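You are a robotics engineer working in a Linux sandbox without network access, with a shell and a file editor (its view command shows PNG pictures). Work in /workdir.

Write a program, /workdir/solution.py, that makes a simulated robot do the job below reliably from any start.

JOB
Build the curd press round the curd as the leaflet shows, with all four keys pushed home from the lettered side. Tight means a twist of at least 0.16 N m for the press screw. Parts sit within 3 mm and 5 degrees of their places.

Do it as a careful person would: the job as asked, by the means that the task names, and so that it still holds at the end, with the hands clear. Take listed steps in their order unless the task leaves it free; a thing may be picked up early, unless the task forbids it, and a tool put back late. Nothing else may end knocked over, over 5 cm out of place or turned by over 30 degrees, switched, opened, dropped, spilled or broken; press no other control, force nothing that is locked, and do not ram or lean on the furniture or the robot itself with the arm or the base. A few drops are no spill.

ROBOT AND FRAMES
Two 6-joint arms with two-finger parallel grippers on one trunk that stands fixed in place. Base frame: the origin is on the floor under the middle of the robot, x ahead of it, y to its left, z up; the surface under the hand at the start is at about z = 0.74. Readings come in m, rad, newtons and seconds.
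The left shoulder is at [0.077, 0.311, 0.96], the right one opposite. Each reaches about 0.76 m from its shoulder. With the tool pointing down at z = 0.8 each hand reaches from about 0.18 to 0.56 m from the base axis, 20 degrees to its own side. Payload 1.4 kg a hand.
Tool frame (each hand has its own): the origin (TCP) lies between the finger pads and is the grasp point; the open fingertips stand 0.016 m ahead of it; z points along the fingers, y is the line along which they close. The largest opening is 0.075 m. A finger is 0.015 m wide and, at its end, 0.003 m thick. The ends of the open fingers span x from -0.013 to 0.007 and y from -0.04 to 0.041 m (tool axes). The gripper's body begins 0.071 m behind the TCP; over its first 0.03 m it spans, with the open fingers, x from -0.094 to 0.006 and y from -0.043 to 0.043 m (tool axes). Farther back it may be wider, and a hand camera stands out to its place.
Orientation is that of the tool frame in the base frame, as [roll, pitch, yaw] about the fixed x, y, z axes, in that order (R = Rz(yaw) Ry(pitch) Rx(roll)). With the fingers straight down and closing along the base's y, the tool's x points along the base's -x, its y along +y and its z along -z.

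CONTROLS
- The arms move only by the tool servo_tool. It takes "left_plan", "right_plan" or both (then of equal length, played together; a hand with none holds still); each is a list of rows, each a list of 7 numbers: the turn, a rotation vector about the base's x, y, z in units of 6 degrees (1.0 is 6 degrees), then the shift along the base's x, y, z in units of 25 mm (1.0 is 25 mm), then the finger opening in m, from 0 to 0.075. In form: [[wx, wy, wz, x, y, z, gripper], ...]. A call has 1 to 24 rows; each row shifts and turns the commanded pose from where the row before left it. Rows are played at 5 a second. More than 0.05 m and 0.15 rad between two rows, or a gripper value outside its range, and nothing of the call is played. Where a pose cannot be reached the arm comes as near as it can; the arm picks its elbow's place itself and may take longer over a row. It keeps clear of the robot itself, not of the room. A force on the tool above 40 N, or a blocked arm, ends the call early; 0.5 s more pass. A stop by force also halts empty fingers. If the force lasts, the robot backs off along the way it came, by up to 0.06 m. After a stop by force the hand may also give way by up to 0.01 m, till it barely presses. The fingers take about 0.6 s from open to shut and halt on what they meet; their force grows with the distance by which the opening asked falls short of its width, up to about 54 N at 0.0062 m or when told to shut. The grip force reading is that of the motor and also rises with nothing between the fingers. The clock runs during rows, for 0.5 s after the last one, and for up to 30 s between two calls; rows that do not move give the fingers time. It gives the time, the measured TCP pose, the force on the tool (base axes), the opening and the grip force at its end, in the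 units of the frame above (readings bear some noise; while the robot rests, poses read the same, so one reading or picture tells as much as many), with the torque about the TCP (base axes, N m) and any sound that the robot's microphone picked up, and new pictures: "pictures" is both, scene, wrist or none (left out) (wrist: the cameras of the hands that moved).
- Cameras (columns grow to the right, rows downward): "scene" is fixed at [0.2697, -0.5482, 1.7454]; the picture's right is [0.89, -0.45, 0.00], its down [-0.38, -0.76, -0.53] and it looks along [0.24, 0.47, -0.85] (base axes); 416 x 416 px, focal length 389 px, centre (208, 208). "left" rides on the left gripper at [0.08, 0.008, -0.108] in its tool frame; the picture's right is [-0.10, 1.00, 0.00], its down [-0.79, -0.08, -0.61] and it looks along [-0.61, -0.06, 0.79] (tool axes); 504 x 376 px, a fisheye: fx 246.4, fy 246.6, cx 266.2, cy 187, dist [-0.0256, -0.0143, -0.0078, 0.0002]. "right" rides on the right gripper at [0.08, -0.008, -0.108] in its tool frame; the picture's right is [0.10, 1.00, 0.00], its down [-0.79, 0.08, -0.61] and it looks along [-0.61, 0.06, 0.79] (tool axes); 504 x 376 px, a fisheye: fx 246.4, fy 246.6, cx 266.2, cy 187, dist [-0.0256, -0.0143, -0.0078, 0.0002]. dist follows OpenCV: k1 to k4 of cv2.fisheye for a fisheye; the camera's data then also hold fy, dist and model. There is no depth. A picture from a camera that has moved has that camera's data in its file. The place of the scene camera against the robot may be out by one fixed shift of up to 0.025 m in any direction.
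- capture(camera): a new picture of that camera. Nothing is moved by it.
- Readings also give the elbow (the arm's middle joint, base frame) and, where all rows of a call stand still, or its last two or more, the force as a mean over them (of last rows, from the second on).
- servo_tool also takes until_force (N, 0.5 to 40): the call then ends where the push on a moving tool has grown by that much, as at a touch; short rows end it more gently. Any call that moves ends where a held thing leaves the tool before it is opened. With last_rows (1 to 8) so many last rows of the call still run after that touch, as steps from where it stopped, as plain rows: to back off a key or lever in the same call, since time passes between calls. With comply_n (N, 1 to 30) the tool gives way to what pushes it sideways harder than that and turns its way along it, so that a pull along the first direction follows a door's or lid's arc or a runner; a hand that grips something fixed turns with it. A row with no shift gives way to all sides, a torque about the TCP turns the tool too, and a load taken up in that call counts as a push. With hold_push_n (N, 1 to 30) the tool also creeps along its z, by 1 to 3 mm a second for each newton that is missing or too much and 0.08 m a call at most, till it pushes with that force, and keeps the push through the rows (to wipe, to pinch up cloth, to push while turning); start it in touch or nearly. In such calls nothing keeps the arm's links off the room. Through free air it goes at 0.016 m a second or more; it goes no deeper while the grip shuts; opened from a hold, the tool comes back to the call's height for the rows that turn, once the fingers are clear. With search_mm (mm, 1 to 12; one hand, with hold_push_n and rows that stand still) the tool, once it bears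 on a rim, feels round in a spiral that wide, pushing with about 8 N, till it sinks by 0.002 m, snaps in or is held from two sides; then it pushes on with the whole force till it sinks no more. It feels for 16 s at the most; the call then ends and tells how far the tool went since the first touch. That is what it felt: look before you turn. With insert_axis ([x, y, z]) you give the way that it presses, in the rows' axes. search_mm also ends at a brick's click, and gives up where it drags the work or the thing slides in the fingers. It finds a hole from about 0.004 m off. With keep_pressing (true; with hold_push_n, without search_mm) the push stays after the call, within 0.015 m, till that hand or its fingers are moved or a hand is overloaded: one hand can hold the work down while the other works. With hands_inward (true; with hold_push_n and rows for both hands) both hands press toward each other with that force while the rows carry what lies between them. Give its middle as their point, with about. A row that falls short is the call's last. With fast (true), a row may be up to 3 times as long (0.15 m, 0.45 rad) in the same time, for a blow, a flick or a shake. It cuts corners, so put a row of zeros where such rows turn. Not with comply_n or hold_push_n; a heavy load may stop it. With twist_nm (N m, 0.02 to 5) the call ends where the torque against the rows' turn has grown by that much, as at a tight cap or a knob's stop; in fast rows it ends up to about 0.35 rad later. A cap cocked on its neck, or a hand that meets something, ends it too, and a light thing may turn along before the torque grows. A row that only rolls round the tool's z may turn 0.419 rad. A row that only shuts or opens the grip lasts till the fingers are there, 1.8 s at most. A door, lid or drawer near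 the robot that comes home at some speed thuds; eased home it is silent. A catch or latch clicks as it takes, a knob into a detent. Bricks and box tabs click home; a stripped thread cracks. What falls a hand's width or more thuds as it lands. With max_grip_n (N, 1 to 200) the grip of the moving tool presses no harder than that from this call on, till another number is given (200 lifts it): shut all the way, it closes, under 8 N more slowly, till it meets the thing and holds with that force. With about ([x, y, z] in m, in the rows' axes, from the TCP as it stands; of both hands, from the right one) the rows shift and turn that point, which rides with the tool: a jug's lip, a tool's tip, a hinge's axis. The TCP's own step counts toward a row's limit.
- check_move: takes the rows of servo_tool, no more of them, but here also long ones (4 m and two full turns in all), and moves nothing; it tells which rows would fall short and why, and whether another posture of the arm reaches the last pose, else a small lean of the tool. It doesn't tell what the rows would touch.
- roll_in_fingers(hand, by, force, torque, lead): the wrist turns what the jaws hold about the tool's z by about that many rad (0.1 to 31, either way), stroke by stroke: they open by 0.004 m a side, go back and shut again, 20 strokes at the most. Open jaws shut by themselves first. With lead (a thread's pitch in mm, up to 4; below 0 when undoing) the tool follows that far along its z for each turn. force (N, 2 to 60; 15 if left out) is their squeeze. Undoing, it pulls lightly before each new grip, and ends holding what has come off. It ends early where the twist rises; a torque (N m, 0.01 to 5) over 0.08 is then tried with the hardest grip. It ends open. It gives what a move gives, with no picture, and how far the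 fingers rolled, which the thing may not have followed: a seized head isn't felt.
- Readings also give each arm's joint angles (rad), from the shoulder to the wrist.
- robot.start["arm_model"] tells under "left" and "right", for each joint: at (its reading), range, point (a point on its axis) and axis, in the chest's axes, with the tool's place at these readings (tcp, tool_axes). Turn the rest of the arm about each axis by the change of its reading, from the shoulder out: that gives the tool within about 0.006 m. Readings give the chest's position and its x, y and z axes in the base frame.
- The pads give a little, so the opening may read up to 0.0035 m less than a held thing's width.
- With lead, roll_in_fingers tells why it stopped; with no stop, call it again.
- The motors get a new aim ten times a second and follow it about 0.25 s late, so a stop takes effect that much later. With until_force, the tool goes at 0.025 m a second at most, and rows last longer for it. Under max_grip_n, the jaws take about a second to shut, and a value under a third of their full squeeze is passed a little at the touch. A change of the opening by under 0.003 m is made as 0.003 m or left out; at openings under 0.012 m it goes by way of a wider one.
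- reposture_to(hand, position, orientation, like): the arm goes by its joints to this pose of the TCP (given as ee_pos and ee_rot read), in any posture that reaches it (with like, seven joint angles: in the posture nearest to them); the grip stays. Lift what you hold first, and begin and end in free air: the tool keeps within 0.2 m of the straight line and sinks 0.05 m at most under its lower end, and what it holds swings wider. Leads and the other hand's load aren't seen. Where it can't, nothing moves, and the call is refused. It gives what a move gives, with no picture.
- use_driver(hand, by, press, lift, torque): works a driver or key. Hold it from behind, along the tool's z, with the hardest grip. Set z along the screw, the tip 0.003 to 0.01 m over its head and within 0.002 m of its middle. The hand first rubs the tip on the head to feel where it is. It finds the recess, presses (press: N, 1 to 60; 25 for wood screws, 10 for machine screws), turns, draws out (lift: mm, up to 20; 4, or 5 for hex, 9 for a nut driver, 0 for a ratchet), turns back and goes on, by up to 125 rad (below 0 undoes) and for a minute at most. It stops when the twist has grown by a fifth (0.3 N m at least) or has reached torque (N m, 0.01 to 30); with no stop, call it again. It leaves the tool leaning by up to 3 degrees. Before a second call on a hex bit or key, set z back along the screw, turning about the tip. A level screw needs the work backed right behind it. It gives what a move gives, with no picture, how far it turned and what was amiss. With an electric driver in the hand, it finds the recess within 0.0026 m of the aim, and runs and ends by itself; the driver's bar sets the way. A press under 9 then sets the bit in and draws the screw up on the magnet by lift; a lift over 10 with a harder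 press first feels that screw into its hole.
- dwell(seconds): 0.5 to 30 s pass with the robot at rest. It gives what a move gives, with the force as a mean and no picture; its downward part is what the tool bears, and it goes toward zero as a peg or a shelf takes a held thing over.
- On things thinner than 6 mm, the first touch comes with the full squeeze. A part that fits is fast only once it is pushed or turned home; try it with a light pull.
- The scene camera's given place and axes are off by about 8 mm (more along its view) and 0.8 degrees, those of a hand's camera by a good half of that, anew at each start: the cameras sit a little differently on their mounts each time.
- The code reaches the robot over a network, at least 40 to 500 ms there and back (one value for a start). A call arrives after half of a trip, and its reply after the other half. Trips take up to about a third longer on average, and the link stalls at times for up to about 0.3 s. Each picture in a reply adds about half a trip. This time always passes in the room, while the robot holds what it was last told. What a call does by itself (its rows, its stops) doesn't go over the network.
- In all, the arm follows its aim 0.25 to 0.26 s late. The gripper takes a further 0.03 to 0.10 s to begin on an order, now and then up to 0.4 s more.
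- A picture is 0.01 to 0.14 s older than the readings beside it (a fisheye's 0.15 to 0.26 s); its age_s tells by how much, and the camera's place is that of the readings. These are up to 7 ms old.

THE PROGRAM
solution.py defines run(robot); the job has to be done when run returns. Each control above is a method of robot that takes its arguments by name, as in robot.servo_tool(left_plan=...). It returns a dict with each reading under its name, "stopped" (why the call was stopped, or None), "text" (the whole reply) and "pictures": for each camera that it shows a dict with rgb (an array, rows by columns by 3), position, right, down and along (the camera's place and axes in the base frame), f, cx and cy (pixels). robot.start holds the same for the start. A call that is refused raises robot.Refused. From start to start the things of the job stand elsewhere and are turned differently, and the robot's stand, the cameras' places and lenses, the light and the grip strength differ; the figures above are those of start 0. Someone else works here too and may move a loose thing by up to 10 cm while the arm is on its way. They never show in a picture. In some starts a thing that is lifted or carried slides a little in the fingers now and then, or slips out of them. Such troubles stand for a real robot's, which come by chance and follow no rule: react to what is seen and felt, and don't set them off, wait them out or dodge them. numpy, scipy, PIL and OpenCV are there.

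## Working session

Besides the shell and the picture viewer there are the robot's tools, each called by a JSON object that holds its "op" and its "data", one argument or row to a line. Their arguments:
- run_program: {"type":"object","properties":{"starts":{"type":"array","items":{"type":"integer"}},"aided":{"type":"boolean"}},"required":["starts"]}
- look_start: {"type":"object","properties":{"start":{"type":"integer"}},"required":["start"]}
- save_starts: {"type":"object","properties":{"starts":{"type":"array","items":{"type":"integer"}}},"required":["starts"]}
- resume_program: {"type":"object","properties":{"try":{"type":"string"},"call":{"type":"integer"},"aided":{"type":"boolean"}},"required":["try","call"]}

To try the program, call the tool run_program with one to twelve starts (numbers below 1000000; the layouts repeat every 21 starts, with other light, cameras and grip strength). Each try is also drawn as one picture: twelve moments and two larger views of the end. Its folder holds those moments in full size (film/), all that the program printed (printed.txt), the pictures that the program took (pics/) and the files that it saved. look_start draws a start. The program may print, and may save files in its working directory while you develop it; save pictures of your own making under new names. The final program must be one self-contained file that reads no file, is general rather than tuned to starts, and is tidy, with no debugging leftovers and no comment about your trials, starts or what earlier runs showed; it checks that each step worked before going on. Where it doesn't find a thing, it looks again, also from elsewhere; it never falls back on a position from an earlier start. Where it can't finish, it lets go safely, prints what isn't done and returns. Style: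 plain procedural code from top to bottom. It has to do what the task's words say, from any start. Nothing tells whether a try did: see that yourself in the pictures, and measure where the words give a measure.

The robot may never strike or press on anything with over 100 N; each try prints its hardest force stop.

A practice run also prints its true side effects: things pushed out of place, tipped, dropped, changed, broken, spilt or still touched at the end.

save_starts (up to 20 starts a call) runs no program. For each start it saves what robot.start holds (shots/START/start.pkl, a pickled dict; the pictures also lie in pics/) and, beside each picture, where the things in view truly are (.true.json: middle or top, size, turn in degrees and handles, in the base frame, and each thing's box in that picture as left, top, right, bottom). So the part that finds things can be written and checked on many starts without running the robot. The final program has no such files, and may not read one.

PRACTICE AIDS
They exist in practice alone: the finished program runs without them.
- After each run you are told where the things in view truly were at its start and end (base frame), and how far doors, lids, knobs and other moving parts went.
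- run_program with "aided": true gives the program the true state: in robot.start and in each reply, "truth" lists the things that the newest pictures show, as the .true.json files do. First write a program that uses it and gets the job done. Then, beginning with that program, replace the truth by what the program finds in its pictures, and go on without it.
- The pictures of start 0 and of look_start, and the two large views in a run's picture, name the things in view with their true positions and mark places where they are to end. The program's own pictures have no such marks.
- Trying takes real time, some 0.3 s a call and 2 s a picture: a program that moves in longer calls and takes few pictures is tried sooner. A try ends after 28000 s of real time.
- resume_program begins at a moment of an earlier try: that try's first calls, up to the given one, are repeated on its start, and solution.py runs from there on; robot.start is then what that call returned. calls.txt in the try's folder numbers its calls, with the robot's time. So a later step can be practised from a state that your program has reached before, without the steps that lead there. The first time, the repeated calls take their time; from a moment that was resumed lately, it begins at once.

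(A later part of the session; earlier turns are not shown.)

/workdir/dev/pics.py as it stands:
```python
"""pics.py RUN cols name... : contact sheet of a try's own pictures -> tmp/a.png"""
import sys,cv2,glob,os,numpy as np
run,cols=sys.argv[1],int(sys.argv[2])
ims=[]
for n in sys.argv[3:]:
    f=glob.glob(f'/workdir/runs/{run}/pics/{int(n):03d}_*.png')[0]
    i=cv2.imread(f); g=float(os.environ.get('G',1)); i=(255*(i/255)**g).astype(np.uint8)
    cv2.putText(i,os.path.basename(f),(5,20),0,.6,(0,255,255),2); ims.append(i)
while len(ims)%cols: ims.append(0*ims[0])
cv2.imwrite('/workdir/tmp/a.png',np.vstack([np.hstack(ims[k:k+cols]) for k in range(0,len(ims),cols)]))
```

```bash
cd /workdir && cat src/j_move.py src/f_state.py
```

```text
# ---------------------------------------------------------------- moving the soft arms

ROW_UNITS = np.repeat([6 * DEG, 25 * MM], 3)
WEIGHTS = {"base": 9.5, "plate": 0.3, "curd": 1.9, "side board": 0.9, "end board": 0.3, "follower": 0.4, "pad": 0.4,
           "upright": 0.7, "long key": 0.1, "beam": 1.4, "short key": 0.1, "screw": 0.8}


def give(arm, q, force, point):
    """How far the joints yield when the tool exerts a force at a point of its own frame."""
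    axes, points, T = chain(arm.side, q)
    return (np.cross(axes, carry(T, point)[..., None, :] - points) * force[..., None, :]).sum(-1) / JOINT_STIFFNESS


def burden(arm, q):
    """How far the joints yield to the weight of what the hand holds."""
    if arm.held is None:
        return 0 * q
    return give(arm, q, WEIGHTS[arm.held.name] * Z, carry(arm.held.local, middle_of(arm.held.form)))


def lose(thing, why):
    thing.lost = True
    raise Trouble(why)


def send(arm, commands, **options):
    """Have the robot play commanded postures, one a row, and see that the hand still has what it held."""
    T = chain(arm.side, np.vstack([arm.command, commands]))[2]
    steps = gap(T[:-1], T[1:])
    parts = np.maximum(norm(steps[:, :3]) / 0.149, norm(steps[:, 3:]) / 0.049).astype(int) + 1
    rows = [[*map(float, step / ROW_UNITS), float(arm.opening)] for step in np.repeat(steps / parts[:, None], parts, 0)]
    for first in range(0, len(rows), 24):
        try:
            reply = job.robot.servo_tool(**{arm.name + "_plan": rows[first:first + 24]}, **options)
        except job.robot.Refused as refusal:
            raise Trouble(f"a move of the {arm.name} arm was refused: {refusal}") from refusal
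        ended = reply["stopped"] or "out of reach" in reply["text"]
        if ended:
            break
    arm.command = None if ended else commands[-1]
    take_readings(reply)
    thing = arm.held
    if thing is not None and arm.grip_width > 0 and (arm.width < 0.55 * arm.grip_width - 1 * MM or "left the tool" in (reply["stopped"] or "")):
        abandon(arm)
        raise Trouble(f"the {thing.name} slipped out of the fingers")
    if reply["stopped"]:
        raise Trouble(f"the {arm.name} arm was stopped: {reply['stopped']}")
    if "meet the other arm" in reply["text"]:
        job.in_the_way, job.berth = other_arm(arm), job.berth + 15 * MM
        raise Trouble(f"the other arm is in the way of the {arm.name} one")


def drive(arm, postures, efforts, **options):
    """Command postures, the first being the present one, so that the joints get there with the efforts in spite of their sticking."""
    wanted, commands = postures + efforts, []
    arm.slack = np.clip((arm.command - wanted[0]) / JOINT_STICKING, -1, 1)
    for q, step in zip(wanted[1:], np.diff(wanted, axis=0)):
        arm.slack = np.clip(arm.slack + step / 0.0008, -1, 1)
        commands.append(q + arm.slack * JOINT_STICKING)
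    send(arm, commands + commands[-1:], **options)


def trim(arm, start, goal):
    """Put a part of the miss at the end of a move down to the command, unless the arm hardly moved; how large the miss is.

    If that has not helped the last time, the arm is blocked, and it is taken back.
    """
    left, meant, reached, commanded = chain(arm.side, np.array([start, goal, arm.q, arm.command]))[2]
    miss = norm((reached - meant)[:3, 3])
    if miss > max(arm.hoped, 6 * MM):
        arm.command, arm.hoped = arm.command - arm.trim, np.inf
    elif miss < max(20 * MM, norm((reached - left)[:3, 3])):
        share = np.interp(miss / MM, (2, 6, 20, 60), (0.25, 0.8, 0.3, 0.1))
        arm.trim = np.nan_to_num(joints_for(arm.side, nudged(commanded, share * gap(meant, reached))) - arm.command)
        arm.command, arm.hoped = arm.command + arm.trim, miss * (1 - share / 2) if miss > 5 * MM else np.inf
    return miss


def follow(arm, path, pace=1.0):
    """Go through free air along postures, starting and stopping gently."""
    T = chain(arm.side, path)[2]
    steps = gap(T[:-1], T[1:])
    along = np.r_[0, np.cumsum(np.maximum(norm(steps[:, :3]) / 0.14, norm(steps[:, 3:]) / 0.042) / pace + 1e-9)]
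    marks = np.linspace(0, along[-1], int(along[-1] / 20) + 2)
    for start, end in zip(marks, marks[1:]):
        ramp = np.arange(1, int(end - start) + 4)
        speeds = np.minimum(np.minimum(ramp, ramp[::-1]), 3)
        ticks = start + (end - start) * np.cumsum(speeds) / speeds.sum()
        postures = np.vstack([arm.q, np.column_stack([np.interp(ticks, along, joint) for joint in path.T])])
        drive(arm, postures, burden(arm, postures))
        if trim(arm, postures[0], postures[-1]) > 20 * MM:
            raise Trouble(f"the {arm.name} arm is held up")


def reachable(arm, T):
    q = posture(arm, T)
    if leeway(q).min() < -0.02:
        raise Trouble(f"the {arm.name} arm cannot reach far enough")
    return q


def glide(arm, T, pace=0.35):
    """Take the tool straight to T."""
    reachable(arm, T)
    path = posture(arm, between(pose_of(arm), T, 12))
    follow(arm, path[np.isfinite(path).all(1)], pace)


def land(arm, T):
    """glide, and again while the tool has come to rest too far off and is not blocked; how far off it is in the end."""
    miss = np.inf
    for _ in range(4):
        glide(arm, T)
        miss, before = norm((pose_of(arm) - T)[:3, 3]), miss
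        if miss < 1.8 * MM or (miss > 0.8 * before and before > 4 * MM):
            break
    return miss


def set_fingers(arm, opening, **options):
    arm.opening = opening
    send(arm, [arm.command], **options)


def rest_pose(arm):
    return frame([0.29, 0.45 * arm.side, 1.0], aim(20 * arm.side, 5))


def go_along(arm, path, opening):
    if path is None:
        raise Trouble(f"the {arm.name} arm finds no free way")
    arm.opening = opening
    follow(arm, path, 1.0 if arm.held is None else 0.75)


def park(arm):
    """Send an arm to its rest; if the other one bars the way, that goes to its own rest first."""
    def way_home(arm):
        return route(arm, reachable(arm, rest_pose(arm)), arm.width)

    other, path = other_arm(arm), way_home(arm)
    if path is None:
        go_along(other, way_home(other), other.opening)
        path = way_home(arm)
    go_along(arm, path, arm.opening)


def make_way(arm, postures):
    """Send the other arm to its rest if it is near where this one is going."""
    other = other_arm(arm)
    if arm_gap(arm, postures, arm_solids(other, other.q, other.width)).min() < 5 * MM:
        park(other)


def travel(arm, T, opening=None):
    """Take the tool to T round all that is in the way."""
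    goal, opening = reachable(arm, T), arm.opening if opening is None else opening
    make_way(arm, goal[None])
    path = route(arm, goal, max(opening, arm.width))
    if path is None:
        park(other_arm(arm))
        path = route(arm, goal, max(opening, arm.width))
    if path is None:
        park(arm)
        path = route(arm, goal, max(opening, arm.width))
    go_along(arm, path, opening)


# ---------------------------------------------------------------- looking

def vantages():
    """Camera poses all round the origin that have it in a part of the picture which the fingers leave free."""
    bearing, height, distance, roll, aside = np.array(list(itertools.product(
        range(0, 360, 20), (22, 35, 48, 62, 78), (0.17, 0.22, 0.29), range(-90, 91, 30), (-30, 0, 30)))).T
    sight = rz(bearing * DEG) @ ry(-(90 + height) * DEG) @ rz(-90 * DEG)
    return frame(-sight[:, :, 2] * distance[:, None], sight @ rz(roll * DEG) @ rx(-18 * DEG) @ ry(aside * DEG))


VANTAGES = vantages()


def best_view(arm, points, slant, screens=(), nearest=0.0):
    """The cost and the tool pose of the best look at points; slant gives the cost of each direction to look from."""
    cameras = shifted(VANTAGES, points.mean(0))
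    tools = cameras @ inv(arm.camera.local)
    q, solids = posture(arm, tools), obstacles()
    live = (leeway(q) > 0.08) & (norm(VANTAGES[:, :3, 3]) > nearest)
    offsets = VANTAGES[live, :3, 3]
    cost = norm(offsets) / 0.15 + slant(unit(offsets)) + 0.12 * norm(q[live] - arm.q) + 2 * np.maximum(0.25 - leeway(q[live]), 0)
    eyes, which = np.unique(cameras[live, :3, 3].round(5), axis=0, return_inverse=True)
    starts, ends, hidden = np.repeat(eyes, len(points), 0), np.tile(points, (len(eyes), 1)), False
    for form, T in solids + list(screens):
        hidden = hidden | hidden_by(form.boxes, carry(inv(T), starts), carry(inv(T), ends), -1 * MM)
    cost += 4 * np.reshape(hidden, (len(eyes), len(points))).mean(1)[which.ravel()]
    order = np.argsort(cost)
    for some in np.split(order, range(60, len(order), 60)):
        free = (arm_room(arm, q[live][some], WIDE, solids) > 19 * MM) & (arm_gap(arm, q[live][some], screens) > -5 * MM)
        if free.any():
            return cost[some[free.argmax()]], tools[live][some[free.argmax()]]
    return np.inf, None


def watch(arm, points, slant, screens):
    """Take an arm's camera to the best look at points that it can get to while the other arm stays where it is."""
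    _, T = best_view(arm, points, slant, screens)
    path = None if T is None else route(arm, posture(arm, T), WIDE)
    try:
        go_along(arm, path, WIDE)
    except Trouble:
        job.in_the_way = None


def look(arm, *things):
    """Take a picture and learn from it where the things are; which of them it showed."""
    age_wobble(other_arm(arm))
    take_view(arm, job.robot.capture(camera=arm.name)["pictures"][arm.name])
    get_bearings(arm.view)
    return [thing for thing in things if is_known(thing) and track(arm.view, thing)]


def slide_of(thing, turns, shifts):
    """The covariance of a held thing's turning about the finger pads and sliding between them."""
    M = lever(thing.local[:3, 3] - PAD_POINT * Z)
    return M @ spread(turns, shifts) @ M.T


def buried(thing, T):
    """Whether a part at T would reach farther into the press than it does in its seat."""
    if thing.seat is None or thing.seat.on is None:
        return False
    press = [(part.form, pose_of(part)) for part in (job.base, *job.built)]
    there, seated = clearance(carry(np.array([T, seat_pose(thing.seat)]), thing.form.points), 0, press)
    return there < min(seated, 0) - 2 * MM


def track(view, thing):
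    """observe, allowing for the thing having slid in the fingers or been nudged if the picture fits that clearly better."""
    found = sighting(view, thing)
    if (found.score < 0.8 or found.strain > 20) and found.length > 30 and thing not in (*job.trays, *job.built):
        kept = job.covariance.copy()
        if thing.parent in job.arms:
            loosen(thing, slide_of(thing, [1, 7, 1], [5, 0.7, 5]))
        else:
            loosen(thing, spread(4, 4) if thing.seat and thing.seat.on else spread([3, 3, 5], [6, 6, 2.5]))
        other = sighting(view, thing)
        sound = not buried(thing, other.pose) and (thing is not job.base or (other.score > 0.65 and other.length > 400))
        margin = 0.25 if thing.parent in job.trays else 0.1
        if other.score - 0.004 * other.strain > found.score - 0.004 * found.strain + margin and credible(other) and sound:
            found = other
        else:
            job.covariance = kept
    if credible(found):
        learn(*found.lesson)
    return credible(found)


def lookouts(arm, scatter):
    """Four tool poses from which an arm's camera overlooks its side of the table; with scatter, new ones each time."""
    poses = []
    for usual in ((0.42, 0.15, 1.0, -40, 20), (0.36, 0.33, 0.99, 0, 5), (0.48, 0.35, 0.98, 5, 25), (0.31, 0.33, 0.97, 0, 0)):
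        x, y, z, yaw, lean = (usual + scatter * job.chance.uniform(-1, 1, (20, 5)) * (0.03, 0.05, 0.01, 15, 6)).T
        T = frame(np.column_stack([x, y * arm.side, z]), aim(yaw * arm.side, lean))
        poses.append(T[np.minimum(leeway(posture(arm, T)), 0.1).argmax()])
    return poses


def view_from(arm, T):
    travel(arm, T, WIDE if arm.held is None else None)
    seen = look(arm, *(thing for thing in (*job.trays, job.base) if not thing.lost))
    if not job.base.lost and job.base not in seen:
        found = sighting(arm.view, job.base)
        if found.length > 300 and found.score < 0.3:
            lose(job.base, "the base is not where it was")
    return keep_view(arm)


def search(thing, last):
    """Look for a thing from above where it last was, from above that side of the table, and then from above the other; whether it is found.

    A poor match is taken only if neither side shows a better one.
    """
    poor = []
    for arm in sorted(job.arms, key=lambda arm: (arm.held is not None, -arm.side * last[1, 3])):
        views, poses = [], sorted(lookouts(arm, 1), key=lambda T: norm(T[:2, 3] - last[:2, 3]))
        if arm.held is None and arm.side * last[1, 3] > -0.1:
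            toward = 3 * Z + job.chance.normal(0, 0.4, 3)
            _, close = best_view(arm, carry(last, thinned(thing.form.points, 24)), lambda ways: -ways @ toward, nearest=0.2)
            poses = poses if close is None else [close] + poses
        for T in poses:
            views.append(view_from(arm, T))
            if len(views) >= min(4, len(thing.kind.rests)) and find(thing, views, side_region(arm, inner=-0.15), 0.55):
                return True
        poor.append((thing.mark, views, side_region(arm, inner=-0.15)))
    return find(thing, *max(poor, key=lambda match: match[0])[1:])


def seek(thing):
    """Find a thing that is lost; the base is taken to have kept its way round."""
    last = frame([0.42, 0.33 * thing.side, TRAY]) if thing.local is None else pose_of(thing)
    if not search(thing, last):
        raise Trouble(f"the {thing.name} is nowhere to be seen")
    thing.confirmed = norm(carry(pose_of(thing), middle_of(thing.form)) - carry(last, middle_of(thing.form))) < 12 * MM
    if thing is job.base and thing.local[:3, 0] @ last[:3, 0] < 0:
        thing.local = thing.local @ frame(R=rz(np.pi))
    return True


# ---------------------------------------------------------------- what is known: a tree of poses and their joint covariance

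SKEW = 1.5 * DEG
WOBBLE = 0.35 * DEG


class Node(SimpleNamespace):
    """A pose in the tree; it equals only itself."""
    __eq__, __hash__ = object.__eq__, object.__hash__


def spread(turns, shifts, axes=np.eye(3)):
    """The covariance of a pose known within turns (degrees) and shifts (mm) along the axes."""
    R = np.kron(np.eye(2), axes[:3, :3])
    return R @ np.diag(np.r_[np.ones(3) * turns * DEG, np.ones(3) * shifts * MM] ** 2) @ R.T


def add_node(parent, local, covariance, **more):
    first = len(job.covariance)
    job.covariance = np.pad(job.covariance, (0, len(covariance)))
    job.covariance[first:, first:] = covariance
    job.nodes.append(Node(parent=parent, local=local, slot=slice(first, len(job.covariance)), errors=None, **more))
    return job.nodes[-1]


def add_arm(name):
    """An arm hangs on a shoulder and carries a camera; each of its joints reads off by a fixed and a changing angle."""
    side = SIDE[name]
    shoulder = add_node(None, frame([0.06, 0.3 * side, 0.96], rx(0.3 * DEG * side) @ ry(-0.7 * DEG)), spread(0.5, 3))
    arm = add_node(shoulder, None, np.diag(np.repeat([SKEW, WOBBLE], 6) ** 2), name=name, side=side, held=None, view=None,
                   command=None, opening=WIDE, read=np.zeros(6), play=np.zeros(6))
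    arm.errors = np.zeros(12)
    arm.camera = add_node(arm, nominal_mount(side), spread(0.5, 4.5))
    return arm


def attach(thing, parent, local, covariance):
    """Forget all that was known of where a thing is, and put it anew on a parent (None: the room)."""
    job.covariance[thing.slot] = job.covariance[:, thing.slot] = 0
    job.covariance[thing.slot, thing.slot] = covariance
    thing.parent, thing.local = parent, local


def loosen(thing, covariance):
    job.covariance[thing.slot, thing.slot] += covariance


def true_joints(arm, q):
    return q + arm.errors[:6] + arm.errors[6:]


def pose_of(node):
    if node is None:
        return np.eye(4)
    return pose_of(node.parent) @ (node.local if node.errors is None else chain(node.side, true_joints(node, node.q))[2])


def lever(offset):
    """What a nudge of a rigid body amounts to at a point that lies off its origin."""
    M = np.eye(6)
    M[3:, :3] = np.cross(np.eye(3), offset).T
    return M


def joint_jacobian(side, q):
    axes, points, T = chain(side, q)
    return np.swapaxes(np.concatenate([axes, np.cross(axes, T[..., None, :3, 3] - points)], -1), -1, -2)


def sensitivity(node, point):
    """How each unknown nudges a node, taken at a point that rides with it."""
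    J = np.zeros((6, len(job.covariance)))
    while node is not None:
        own = lever(point - pose_of(node)[:3, 3]) @ np.kron(np.eye(2), pose_of(node.parent)[:3, :3])
        J[:, node.slot] = own if node.errors is None else np.tile(own @ joint_jacobian(node.side, true_joints(node, node.q)), 2)
        node = node.parent
    return J


def relation(node, other, point=None):
    """The sensitivity and the covariance of a node's pose relative to another."""
    point = pose_of(node)[:3, 3] if point is None else point
    H = sensitivity(node, point) - sensitivity(other, point)
    return H, H @ job.covariance @ H.T


def learn(H, before, off, after):
    """Take in that a relation, known within before, has turned out to be off by off, within after."""
    gain = job.covariance @ H.T @ np.linalg.inv(before)
    job.covariance -= gain @ (before - after) @ gain.T
    job.covariance = (job.covariance + job.covariance.T) / 2
    change = gain @ off
    for node in job.nodes:
        if node.errors is not None:
            node.errors = node.errors + change[node.slot]
        elif node.local is not None:
            node.local = nudged(node.local, change[node.slot])


def age_wobble(arm):
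    """What was learnt of the changing part of an arm's errors fades as its posture changes."""
    keep = np.exp(-0.5 * (norm(arm.q - arm.q_seen) / 0.8) ** 2 - 0.008 * (norm(arm.q - arm.q_seen) > 0.002))
    rows = np.arange(arm.slot.start + 6, arm.slot.stop)
    arm.errors[6:] *= keep
    job.covariance[rows] *= keep
    job.covariance[:, rows] *= keep
    job.covariance[rows, rows] += (1 - keep ** 2) * WOBBLE ** 2
    arm.q_seen = arm.q


def take_readings(reply):
    """The joints' angles are what the motors read, less backlash and flexing. An arm without a command is commanded to where it is."""
    for arm in job.arms:
        tool = frame(reply[arm.name + "_ee_pos"], Rotation.from_euler("xyz", reply[arm.name + "_ee_rot"]).as_matrix())
        read = joints_for(arm.side, shifted(tool, -np.array([0.06, 0.3 * arm.side, 0.96])))
        if np.isnan(read).any():
            read = np.delete(reply[arm.name + "_joint angles"], 2)
        if arm.command is None:
            arm.command, arm.slack, arm.hoped = read, np.zeros(6), np.inf
        arm.play = np.where(np.abs(read - arm.read) < 0.01, np.clip(arm.play + (read - arm.read) / 0.001, -1, 1), arm.slack)
        arm.read, arm.q = read, read - arm.play * JOINT_BACKLASH - (arm.command - read) * JOINT_FLEX
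        arm.width, arm.twist = reply[arm.name + "_gripper_width"], reply[arm.name + "_ft_torque"][2]


# ---------------------------------------------------------------- seeing things

def take_view(arm, picture):
    age_wobble(arm)
    arm.view = make_view(picture)
    other = other_arm(arm)
    arm.view.camera, arm.view.screens = arm.camera, arm_solids(other, other.q, other.width)
    mask_gripper(arm.view, arm)


def edges_only(points, tangents, weights):
    return SimpleNamespace(points=points, tangents=tangents, weights=weights, bevels=0 * points, boxes=np.zeros((0, 2, 3)), tubes=[])


def find_camera(arm, picture):
    """Learn how the camera sits on the gripper from the outline of the fingers."""
    fingers = shape([block(1, 1, -200, -199)], lines=[pair for line in finger_outlines(arm) for pair in zip(line, line[1:])])
    view, tool = make_view(picture), pose_of(arm)
    view.pose = pose_of(arm.camera)
    H, before = relation(arm, arm.camera)
    before += spread(0.4, [0.3, 0.3, 0.6], tool)
    found = locate(view, fingers, tool, np.linalg.inv(before), reach=24)
    learn(H, before, gap(tool, found.pose), np.linalg.inv(found.info))


def is_known(node):
    return node is None or node in job.arms or (node.local is not None and is_known(node.parent))


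def known_things():
    return [thing for thing in job.things if is_known(thing)]


def in_the_way(thing, view):
    """The other things, with their poses, that may hide a part of this one."""
    points = carry(pose_of(thing), thinned(thing.form.points, 80))
    others = [(other.form, pose_of(other)) for other in known_things() if other is not thing] + view.screens
    return [(form, T) for form, T in others
            if hidden_by(np.array([[form.low, form.high]]), carry(inv(T), view.pose[:3, 3]), carry(inv(T), points), 8 * MM).any()]


def expectation(view, thing, point):
    """The relation of a thing to a camera, with what no picture can tell added to its covariance."""
    H, covariance = relation(thing, view.camera, point)
    sight = point - view.pose[:3, 3]
    covariance += spread(0.15, 0.1 + 0.7 * norm(sight))
    covariance[3:, 3:] += np.outer(sight, sight) * 0.003 ** 2
    return H, covariance


def doubt_in_pixels(view, covariance, T, point):
    """How far a point that rides with a pose may be from where it is expected in a picture."""
    sight = point - view.pose[:3, 3]
    across = (np.eye(3) - np.outer(unit(sight), unit(sight))) @ lever(point - T[:3, 3])[3:]
    return np.sqrt(np.linalg.eigvalsh(across @ covariance @ across.T)[-1]) / norm(sight) * view.focal[0]


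def get_bearings(view):
    """Learn roughly where a camera is from all the things at rest that it sees, taken as one."""
    view.pose = pose_of(view.camera)
    seen = []
    for thing in known_things():
        T = pose_of(thing)
        if thing.parent not in job.arms and is_clear(view, pixels(view, carry(inv(view.pose) @ T, thing.form.points[::5]))).any():
            points, tangents, weights = outline(view, thing.form, T, in_the_way(thing, view))
            seen.append((weights @ drawn(view, T, points, tangents)[2], thing, carry(T, points), tangents @ T[:3, :3].T, weights))
    if sum(item[0] for item in seen) < 150:
        return
    anchor = max(seen, key=lambda item: item[0])[1]
    points, tangents, weights = (np.concatenate([item[i] for item in seen]) for i in (2, 3, 4))
    T, thin = frame(points.mean(0)), len(points) // 700 + 1
    H, before = expectation(view, anchor, T[:3, 3])
    doubt = doubt_in_pixels(view, before, T, T[:3, 3])
    if doubt > 1.5:
        scene = edges_only(points[::thin] - T[:3, 3], tangents[::thin] * thin, weights[::thin])
        found = locate(view, scene, T, np.linalg.inv(before), reach=min(30, 6 + 3 * doubt))
        if found.score > 0.3:
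            seen_to = np.linalg.inv(np.linalg.inv(found.info - np.linalg.inv(before) + firmness(30, 300)) + spread(0.3, 0.8))
            after = np.linalg.inv(np.linalg.inv(before) + seen_to)
            learn(H, before, gap(T, found.pose), after)


def sighting(view, thing):
    """Fit a thing in a picture, near where it is believed to be."""
    view.pose, T = pose_of(view.camera), pose_of(thing)
    H, before = expectation(view, thing, T[:3, 3])
    doubt = doubt_in_pixels(view, before, T, carry(T, middle_of(thing.form)))
    others = in_the_way(thing, view)
    if doubt > 2:
        found = locate(view, thing.form, T, np.linalg.inv(before), others, min(30, 3 + 2 * doubt))
    else:
        found = fit(view, thing.form, T, np.linalg.inv(before), others, (3, 2, 1.5, 1.0, 0.7))
    found.lesson = H, before, gap(T, found.pose), np.linalg.inv(found.info)
    return found
```

```bash
cd /workdir && G=.8 python3 dev/pics.py 033_start90 3 839 840 845 846 848 850
```

```text
(no output)
```

View /workdir/tmp/a.png

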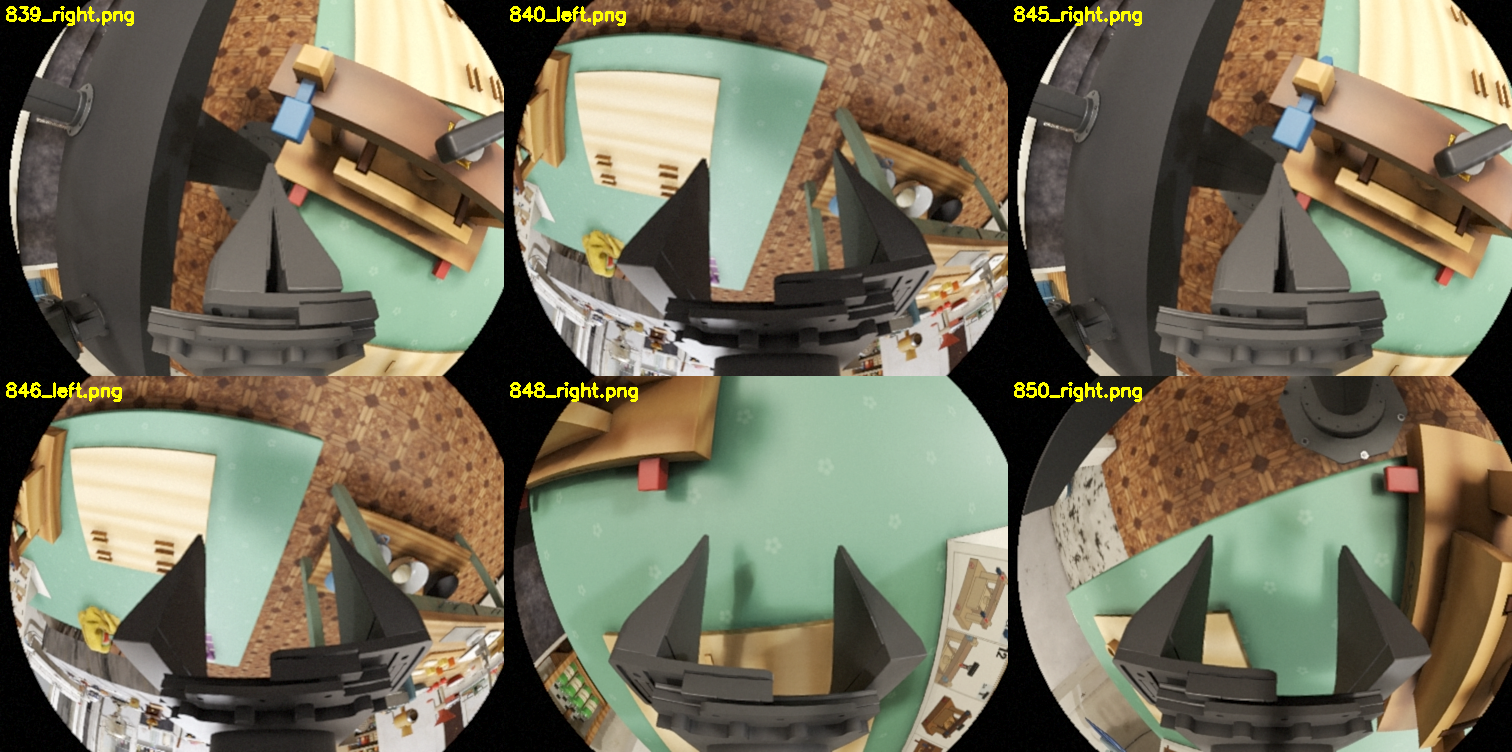

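```bash
cd /workdir && G=.8 python3 dev/pics.py 033_start94 3 574 581 585 586 589 591 599 601 603; cat src/k_skills.py
```

```text
# ---------------------------------------------------------------- taking and putting

TRIES = 12
ENTRIES = 5
GRIP_FORCES = {"curd": 3.5}
LIGHT_GRIP = 8
FULL_GRIP = 200
SQUASHES = {"curd": 10 * MM}


def way_out(arm, T, width, thing):
    marks = rate_visit(arm, T[None], np.array([width]), obstacles(thing), np.zeros(1))[:, 0]
    return ways_out(T)[marks.argmax()]


def withdraw(arm, thing, T, why):
    """Give up taking a thing, and go back to T; the thing has to be searched for."""
    thing.lost = True
    glide(arm, T)
    raise Trouble(why)


def is_snug(width):
    return width > WIDE - 3 * MM


def hook(arm, thing, T):
    """Get round a thing that barely fits the hand: one finger draws it along while the other swings down past its far edge; where the tool is then."""
    inward = np.outer(BOTH, T[:3, 1])
    tilted = np.array([pivot(carry(T, 16 * MM * Z) - way * WIDE / 2, 12 * DEG * np.cross(way, Z)) @ T for way in inward])
    k = rate_poses(arm, shifted(tilted, -4 * MM * inward), np.full(2, WIDE), obstacles(thing), np.zeros(2)).argmax()
    for along, height in ((-4, 12), (-4, 0), (3, 0)):
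        land(arm, shifted(tilted[k], (along * inward[k] + height * Z) * MM))
    return shifted(T, 7 * MM * inward[k])


def take(arm, thing, grasp):
    """Close the hand on a thing, looking at it twice on the way; only lightly if it is askew in a rack, where it cannot right itself.

    The grasp counts as one that has missed till the hand has the thing.
    """
    tool, width, span = grasp.tool[0], grasp.width[0], grasp.span[0]
    planned = pose_of(thing) @ tool
    thing.misses.append(planned)
    way = way_out(arm, planned, span, thing)
    make_way(arm, reachable(arm, planned)[None])
    start = shifted(planned, 45 * MM * way)
    travel(arm, start, opening_for(span))
    trusted, thing.confirmed = thing.confirmed or thing.parent in (job.base, *job.built), False
    if thing.seat is None:
        loosen(thing, spread([0.3, 0.3, 1], [1, 1, 0.3]))
    for back in (18 * MM, 0):
        if not look(arm, thing) and not trusted:
            withdraw(arm, thing, start, f"the {thing.name} is not where it was")
        tell_way_round(thing, [arm.view])
        if norm(gap(planned, pose_of(thing) @ tool) * [0.05, 0.05, 0.05, 1, 1, 1]) > 12 * MM:
            thing.misses.pop()
            raise Trouble(f"the {thing.name} lies otherwise than was thought")
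        if back:
            glide(arm, shifted(pose_of(thing) @ tool, back * way))
    if land(arm, hook(arm, thing, pose_of(thing) @ tool) if is_snug(width) else pose_of(thing) @ tool) > 4.5 * MM:
        withdraw(arm, thing, start, f"the fingers do not get round the {thing.name}")
    askew = (span - width) * (thing.parent in job.trays)
    set_fingers(arm, 0, max_grip_n=LIGHT_GRIP if askew else GRIP_FORCES.get(thing.name, FULL_GRIP))
    if not -SQUASHES.get(thing.name, 4.5 * MM) < arm.width - width < askew + 2.5 * MM:
        set_fingers(arm, opening_for(span))
        withdraw(arm, thing, start, f"the fingers missed the {thing.name}")
    thing.misses.pop()
    error = gap(np.eye(4), inv(pose_of(arm)) @ pose_of(thing) @ tool)
    attach(thing, arm, nudged(np.eye(4), error * [0, 1, 0, 1, 0, 1]) @ inv(grasp.gripped[0]), np.zeros((6, 6)))
    loosen(thing, slide_of(thing, [0.7, 2, 0.7], [1.5, 0.4, 1.5]))
    if thing.name == "follower":
        loosen(thing, spread([0, 0, 3], 0, thing.local))
    arm.held, arm.grip_width = thing, width


def lift(arm):
    """Draw the held thing up from where it lies, or out of its seat, into which it falls back if it slips; then grip it firmly unless it is soft."""
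    thing, seat = arm.held, arm.held.seat
    out = -seat_way(seat) * max(seat.depth - misfit(thing, seat)[0] + 10 * MM, 25 * MM) if seat else 25 * MM * Z
    if seat and seat.on:
        thing.seat = Node(**{**vars(seat), "drop": -seat.way[2] * seat.depth * 2})
        bear(arm, seat.foot, (pose_of(thing), 0, 3))
    land(arm, shifted(pose_of(arm), out))
    thing.seat = None
    if thing.name not in GRIP_FORCES:
        set_fingers(arm, 0, max_grip_n=FULL_GRIP)
    inspect(arm, thing, None)


def draw_out(arm):
    """Lift the held part if it is still in the mouth of a seat."""
    seat = arm.held.seat
    if seat and sunk(arm.held, seat, seat.sole).max() > -3 * MM:
        lift(arm)


def look_with_both(arm, *things):
    return look(arm, job.base, *job.built, *things) + look(other_arm(arm), job.base, *job.built, *things)


def inspect(arm, thing, seat):
    """Look at a part, and with both cameras if it has to fit a seat on another; whether it showed.

    In the fingers, the curd is narrower than it is by itself, and is apt to slide down.
    """
    if arm.held is thing:
        loosen(thing, slide_of(thing, [0.03, 0.4, 0.03], [0.3, 0.02, 10 if thing.name == "curd" else 0.3]))
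        thing.form = curd_shape(arm.width / MM - 1) if thing.name == "curd" else thing.form
    if seat is None or seat.on is None:
        return bool(look(arm, thing))
    seen = look_with_both(arm, thing)
    if job.base not in seen:
        lose(job.base, "the base is not where it was")
    return thing in seen


def station_watcher(arm, seat, anew=False):
    """Bring the other hand's camera to where it sees the held part go in, from a different side, and if anew from another than so far."""
    thing, watcher = arm.held, other_arm(arm)
    inward = (thing.form.points - seat.foot) @ (seat.local[:3, :3].T @ seat.way)
    span = (10 if seat.way[2] else 25) * MM
    off = np.abs(inward - min(0, misfit(thing, seat)[0] - seat.depth) + span)
    rim = thing.form.points[off <= max(span, off.min()) + 1 * MM]
    points = carry(pose_of(thing), thinned(rim, 24))
    own, last = (unit(pose_of(hand.camera)[:3, 3] - points.mean(0)) for hand in (arm, watcher))
    closing = pose_of(arm)[:3, 1]
    home = seat_pose(seat) @ inv(thing.local)
    postures = [arm.q, posture(arm, home), posture(arm, shifted(home, 45 * MM * way_out(arm, home, arm.width, thing)))]
    screens = [part for q in postures if np.isfinite(q).all() for part in arm_solids(arm, q, opening_for(arm.width))]
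    watch(watcher, points, lambda ways: (ways @ own) ** 2 + 2 * (1 - np.abs(ways @ closing)) + np.abs(ways[:, 2] - 0.55)
          + anew * np.maximum(ways @ last, 0) ** 8, screens)


def side_view(viewer, thing, seat):
    """The points of a part that stand out of its seat, and the cost of looking at them along its way in or from the side as so far."""
    way, inward = seat_way(seat), thing.form.points @ (seat.local[:3, :3].T @ seat.way)
    points = carry(seat_pose(seat), thinned(thing.form.points[inward < inward.min() + 20 * MM], 24))
    last = unit(pose_of(viewer.camera)[:3, 3] - points.mean(0))
    return points, lambda ways: 1.5 * (ways @ way) ** 2 + np.maximum(ways @ last, 0) ** 8


def examine(arm, thing, seat):
    """Look at a part in its seat anew with both hands; if it does not sit there, it has to be taken again."""
    for viewer, other in itertools.permutations((arm, other_arm(arm))):
        watch(viewer, *side_view(viewer, thing, seat), arm_solids(other, other.q, other.width))
    look_with_both(arm, thing)
    if not sits(thing, seat):
        thing.seat = moved_seat(seat, np.zeros(3))
        raise Trouble(f"the {thing.name} has not stayed in its place")


def bear(arm, point, *stages):
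    """Move the held part through stages, each a pose for it, a force that it exerts at a point and a number of rows."""
    point = carry(arm.held.local, point)
    postures, efforts = [arm.q], [arm.command - arm.slack * JOINT_STICKING - arm.q]
    for T, force, rows in stages:
        q = reachable(arm, T @ inv(arm.held.local))
        postures.extend(np.linspace(postures[-1], q, rows + 1)[1:])
        efforts.extend(np.linspace(efforts[-1], give(arm, q, force * np.ones(3), point) + burden(arm, q), rows + 1)[1:])
    drive(arm, np.array(postures), np.array(efforts))


def line_up(arm, seat, anew):
    """Hold the part just before the mouth of its seat; if anew, have it watched from elsewhere."""
    thing = arm.held
    if anew and seat.on is not None:
        station_watcher(arm, seat, anew)
    for _ in range(3):
        glide(arm, entry_pose(seat, -5 * MM, 1, 1) @ inv(thing.local))
        if seat.on is None:
            return
        inspect(arm, thing, seat)
        if norm(carry(pose_of(thing), seat.toe) - carry(entry_pose(seat, -5 * MM, 1, 1), seat.toe)) < 3.5 * MM:
            return


def set_toe(arm, seat):
    """Set the part's toe into the mouth of its seat."""
    T = entry_pose(seat, min(seat.depth, 4 * MM), 1, 1)
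    bear(arm, seat.toe, (T, 0, 5), (T, 0.8 * bool(seat.shoves) * seat_way(seat), 3))


def toe_offset(thing, seat):
    """Where a part's toe is, from its place in the seat, along the axes of what has the seat."""
    return (carry(pose_of(thing), seat.toe) - carry(seat_pose(seat), seat.toe)) @ pose_of(seat.on)[:3, :3]


def enter(arm, seat):
    """Shove the part's toe into the corner of its seat and right it there; whether it stayed in."""
    thing, way, aside = arm.held, seat_way(seat), np.abs(np.sign(seat.aside))
    set_toe(arm, seat)
    for shove in seat.shoves:
        slanted, aside = aside, aside * (shove == 0)
        force, deep = pose_of(seat.on)[:3, :3] @ shove, sunk(thing, seat, seat.toe)
        bear(arm, seat.toe, (entry_pose(seat, deep, aside, slanted), 2 * way + force, 7),
             (entry_pose(seat, min(seat.depth, deep + 4 * MM), aside, slanted), way + 0.45 * force, 4))
        deep = sunk(thing, seat, seat.toe)
        if deep < (2.5 if aside.any() else 0.8) * MM or toe_offset(thing, seat) @ unit(shove) > 7.5 * MM:
            return False
        if not aside.any():
            deep, down = (min(seat.depth, deep), 0) if seat.drop else (deep, way)
            bear(arm, seat.foot, (entry_pose(seat, deep), 2.5 * down + 0.8 * force, 7), (entry_pose(seat, min(seat.depth, deep + 4 * MM)), 1.5 * down, 5))
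    return True


def enter_grooves(arm, seat):
    """Get an end board's toe into one groove, and then swing its heel into the other; whether both stayed in.

    The side boards lean away at a touch, so the board is shoved only along them and is steered across them.
    """
    def stage(deep, across, slanted, swing, down, along, rows):
        T = entry_pose(moved_seat(seat, across * MM * Y), deep * MM, 0, np.array([*slanted, 0]))
        return pivot(carry(T, seat.toe), swing * np.sign(seat.aside[0]) * DEG * Z) @ T, along * shove - down * Z, rows

    board, shove = arm.held, pose_of(seat.on)[:3, :3] @ seat.shoves[0]
    set_toe(arm, seat)
    bear(arm, seat.toe, stage(sunk(board, seat, seat.toe) / MM, 0, (1, 1), 1.2, 1.6, 1, 7), stage(7, 0, (1, 1), 1.2, 1, 0.45, 4))
    if sunk(board, seat, seat.toe) < 1.5 * MM or toe_offset(board, seat) @ unit(seat.shoves[0]) > 7.5 * MM:
        return False
    bear(arm, seat.toe, stage(6, 2, (1, 1), 1.2, 0.3, 0.15, 5))
    across = 2 + 0.6 * np.clip(2 - toe_offset(board, seat)[1] / MM, -2.5, 2.5)
    bear(arm, seat.foot, stage(6, across, (1, 0.25), 1.2, 0.5, 0.1, 6), stage(6, across, (1, 0.25), -0.6, 0.8, 0.45, 6))
    bear(arm, seat.foot, stage(7, across, (0, 0), 0, 1.2, 0.45, 6), stage(13, 0.5, (0, 0), 0, 0.3, 0, 4))
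    if sunk(board, seat, seat.foot) < 5 * MM:
        return False
    bear(arm, seat.foot, *(stage(15, -0.5, (0, 0), swing, 0, 0, 4) for swing in (1.5, -1.5, 0)))
    return True


def push(arm, seat):
    """Push the held part along its seat till it is home, wriggling it where it sticks; how deep it has got."""
    thing, way, stalls = arm.held, seat_way(seat), 0
    deep = sunk(thing, seat, seat.foot)
    while deep < seat.depth - 2 * MM and stalls < (3 if deep > 3 * MM else 2):
        ahead = entry_pose(seat, min(seat.depth, deep + (12 if deep > 8 * MM else 7) * MM))
        turns = [pose_of(seat.on)[:3, :3] @ np.roll(seat.way, k) * s * 1.5 * DEG for k in range(3) for s in BOTH if stalls]
        wriggles = [(pivot(carry(ahead, seat.foot), vector) @ ahead, 1.5 * stalls * way, 3) for vector in turns]
        bear(arm, seat.foot, *wriggles, (ahead, 1.5 * stalls * way, 4))
        deep, before = sunk(thing, seat, seat.foot), deep
        stalls = stalls + 1 if deep < before + 3 * MM else 0
    return deep


def rest_in(arm, seat, deep):
    """Press the held part lightly down and let the seat take its weight, unless it is to drop in."""
    weight, down = np.outer([-WEIGHTS[arm.held.name], seat.way[2]], Z) * (seat.drop == 0)
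    bear(arm, seat.foot, (entry_pose(seat, min(seat.depth, deep + 2 * MM)), weight + 1.5 * down, 4),
         (entry_pose(seat, min(seat.depth, deep + 1 * MM)), weight + 0.7 * down, 2))


def is_in(thing, seat):
    """Whether a part is so far in its seat that it stays there when it is let go."""
    short, beside, angle = misfit(thing, seat)
    deep = min(seat.depth - short, 16 * MM)
    enough = short < 5 * MM if thing.form is END_BOARD else deep >= min(0.55 * seat.depth, 16 * MM)
    return enough and beside < 2.5 * MM + 0.3 * deep and angle < 8 * DEG


def agreement(thing, T):
    """How well the newest pictures of both hands show a part at T."""
    fits = []
    for arm in job.arms:
        arm.view.pose = pose_of(arm.camera)
        fits.append(fit(arm.view, thing.form, T, firmness(0.7, 0.5), in_the_way(thing, arm.view), (1.5, 1.0, 0.7)))
    return sum(found.score * found.length for found in fits) / (sum(found.length for found in fits) + 20)


def find_handle(screw):
    """The screw turns freely in its thread, so its handle is sought all round if it is not as expected; whether it shows."""
    if agreement(screw, pose_of(screw)) < 0.5:
        turns = frame(R=rz(np.arange(0, 180, 10) * DEG))
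        marks = np.array([agreement(screw, pose_of(screw) @ T) for T in turns])
        if marks.max() > max(0.42, marks[0] + 0.1):
            screw.local = screw.local @ turns[marks.argmax()]
            loosen(screw, spread([0.5, 0.5, 6], 1))
            for arm in job.arms:
                observe(arm.view, screw)
    return agreement(screw, pose_of(screw)) > 0.35


def sits(thing, seat):
    """Whether a part that was let go sits in its seat, as far as the pictures tell."""
    short, beside, angle = misfit(thing, seat)
    if seat.on is None:
        return thing is not job.base or (beside < 15 * MM and angle < 7 * DEG)
    if seat.rest or thing.form is SCREW:
        return (seat.rest > 0 or find_handle(thing)) and is_in(thing, seat)
    if seat.depth - sunk(thing, seat, seat.sole).min() > 1.9 * MM or beside > (1.8 if thing.name in SQUASHES else 2.7) * MM or angle > 3 * DEG:
        margin = np.interp(abs(short) + beside, [5 * MM, 15 * MM], [-0.02, 0.08])
        if agreement(thing, seat_pose(seat)) < max(0.45, agreement(thing, pose_of(thing)) + margin):
            return False
    attach(thing, seat.on, seat.local, spread(1, 1.2 if thing.name in SQUASHES else 0.5))
    for arm in job.arms:
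        observe(arm.view, thing)
    return True


def leave(arm, seat):
    """Count the held part as lying in its seat, or else on what is under it."""
    thing, arm.held = arm.held, None
    thing.form = thing.kind.form
    if seat is None or seat.on is None:
        lay(thing, pose_of(thing), 1.5, 1.5)
    else:
        fall = np.clip(misfit(thing, seat)[0], 0, seat.drop) * seat.way
        attach(thing, seat.on, shifted(inv(pose_of(seat.on)) @ pose_of(thing), fall), spread(1.2, 1 + np.abs(seat.way)))


def release(arm, seat):
    """Open the hand and draw it back; straight up and over the top of a thing that the open fingers still brush."""
    if is_snug(arm.grip_width):
        away = (carry(pose_of(arm.held), arm.held.form.points)[:, 2].max() - pose_of(arm)[2, 3] + 35 * MM) * Z
    else:
        away = 45 * MM * way_out(arm, pose_of(arm), arm.grip_width, arm.held)
    leave(arm, seat)
    set_fingers(arm, opening_for(arm.grip_width))
    glide(arm, shifted(pose_of(arm), away))


def abandon(arm):
    """Draw the hand back from a thing that has slipped out; it is lost unless it was in the mouth of its seat."""
    thing, seat = arm.held, arm.held.seat
    if not (seat and seat.on and sunk(thing, seat, seat.toe) > -0.2 * seat.drop and misfit(thing, seat)[1] < 6 * MM):
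        thing.seat, thing.lost = None, True
    release(arm, thing.seat)


def holds(arm, seat, attempt):
    """Whether the held part may be let go; the curd, which nothing guides, has to have come down near enough to its place.

    A part that has met something each time that it was to be put down is in the end left on top of that.
    """
    thing = arm.held
    if seat.on is None:
        return thing is job.base or thing.name in SQUASHES or misfit(thing, seat)[0] < 6 * (1 + thing.balks) * MM
    if thing.name in SQUASHES:
        return misfit(thing, seat)[1] < (1.3 + 0.6 * attempt) * MM
    shake(thing, seat)
    inspect(arm, thing, seat)
    return is_in(thing, seat)


def insert(arm, seat):
    """Work the held part into a seat; after a miss it is drawn back and aimed a little differently."""
    thing = arm.held
    for attempt in range(ENTRIES):
        across = np.roll(seat.way, 1) * np.cos(2.4 * attempt) + np.roll(seat.way, 2) * np.sin(2.4 * attempt)
        aimed = moved_seat(seat, across * max(0, attempt - 1) * 0.7 * MM)
        inside_already = attempt == 0 and engaged(thing, seat)
        if not inside_already:
            line_up(arm, aimed, attempt == 2)
        if inside_already or (enter_grooves if thing.form is END_BOARD and seat.on else enter)(arm, aimed):
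            rest_in(arm, aimed, push(arm, aimed))
            if holds(arm, seat, attempt):
                return
        out = max(0, sunk(thing, seat, seat.sole).max()) + 5 * MM
        bear(arm, seat.foot, (pose_of(thing), 0, 3), (shifted(pose_of(thing), -out * seat_way(seat)), 0, 4 + int(out / (5 * MM))))
        if seat.on is None:
            thing.balks += 1
            raise Trouble(f"something lies where the {thing.name} was to be put down")
        shake(thing, seat)
    thing.awkward = True
    lose(job.base, f"the {thing.name} did not go in")


def shake(thing, seat):
    """Allow for what pushing may have moved: the press, the part that has the seat, and a part in the fingers."""
    loosen(job.base, spread([0, 0, 0.1], [0.3, 0.3, 0]) if seat.way[2] else spread([0, 0, 0.5], [1, 1, 0]))
    if seat.on is not job.base:
        loosen(seat.on, spread(0.4, 0.4))
    if thing.parent in job.arms:
        loosen(thing, slide_of(thing, [0.3, 1.5, 0.3], [0.7, 0.1, 0.7]))


def put(arm, seat):
    """Bring the held part into a seat, let go of it and see that it sits there."""
    thing = arm.held
    if not engaged(thing, seat):
        draw_out(arm)
        make_way(arm, reachable(arm, seat_pose(seat) @ inv(thing.local))[None])
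        travel(arm, entry_pose(seat, -15 * MM, 1, 1) @ inv(thing.local))
    thing.seat = seat
    if seat.on is not None:
        station_watcher(arm, seat)
    inspect(arm, thing, seat)
    insert(arm, moved_seat(seat, -seat.drop * seat.way))
    release(arm, seat)
    if not inspect(arm, thing, seat) and seat.on is None:
        lose(thing, f"the {thing.name} is not where it was put")
    if not sits(thing, seat):
        examine(arm, thing, seat)


def poke(key):
    """Push a key that is part of the way in right home with shut fingertips, harder each time that it is seen to be short."""
    seat = moved_seat(key.seat, key.seat.way * key.seat.rest)
    arm, T = plan_poke(key, seat)
    hold = inv(T) @ seat_pose(seat)
    make_way(arm, reachable(arm, T)[None])
    travel(arm, shifted(T, -seat_way(seat) * (misfit(key, seat)[0] + 15 * MM)), 0)
    inspect(arm, key, seat)
    for force in (3, 4.5, 6):
        attach(key, arm, hold, np.zeros((6, 6)))
        arm.held, arm.grip_width = key, 0
        try:
            bear(arm, seat.foot, (entry_pose(seat, min(seat.depth, push(arm, seat))), force * seat_way(seat), 6))
        finally:
            leave(arm, seat)
        felt = misfit(key, seat)[0]
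        key.local = shifted(seat.local, -seat.way * max(0, felt))
        glide(arm, entry_pose(seat, seat.depth - felt - 15 * MM) @ inv(hold))
        shake(key, seat)
        if not inspect(arm, key, seat) and felt < -9 * MM:
            lose(key, f"the {key.name} is not in its hole")
        if misfit(key, seat)[0] < 1.2 * MM:
            break
    if not sits(key, seat):
        raise Trouble(f"the {key.name} has not gone home")


def advance(thing, seats):
    """Take a part one move on toward one of its seats; whether it is home."""
    if job.base.lost and thing.parent in job.arms:
        draw_out(thing.parent)
    for part in (job.base, thing):
        if part.lost:
            seek(part)
    if thing.seat in seats and thing.parent not in job.arms:
        if thing.seat.rest:
            poke(thing)
        else:
            examine(job.arms[1], thing, thing.seat)
        return True
    plan = plan_move(thing, seats)
    if plan.arm.held is None:
        take(plan.arm, thing, plan.grasp)
        if not engaged(thing, plan.seat):
            lift(plan.arm)
            plan = plan_move(thing, seats)
    thing.detours += plan.seat not in seats
    put(plan.arm, plan.seat)
    return plan.seat in seats and not plan.seat.rest


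def persist(failure, step, *arguments):
    """Repeat a step till it tells that it is done."""
    job.berth = BERTH
    for _ in range(TRIES):
        try:
            arm, job.in_the_way = job.in_the_way, None
            if arm is not None:
                park(arm)
            if step(*arguments):
                return
        except SETBACKS as trouble:
            print(f"Trying again: {trouble}")
    raise Trouble(failure)


def install(thing, seats):
    """Get a part into one of its seats, whatever it takes: searching, taking it anew, trying again."""
    persist(f"the {thing.name} could not be put in its place", advance, thing, seats)
    thing.seats = seats
    if thing is not job.base:
        job.built.append(thing)


def seen_home(key):
    """Whether a look with the right hand, from one of up to three sides, shows that a key is home."""
    arm, seat = job.arms[1], moved_seat(key.seat, key.seat.way * key.seat.rest)
    for _ in range(3):
        _, T = best_view(arm, *side_view(arm, key, seat))
        try:
            travel(arm, pose_of(arm) if T is None else T, WIDE)
        except Trouble:
            continue
        if key in look(arm, job.base, *job.built, key):
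            return misfit(key, seat)[0] < 1.2 * MM
    return False


def recheck(key):
    """See that a key has stayed home; else push it home again, or fetch it back."""
    job.built.remove(key)
    loosen(key, spread(0.3, [0.2, 5, 0.2], key.local))
    if seen_home(key):
        job.built.append(key)
    else:
        install(key, key.seats)
```

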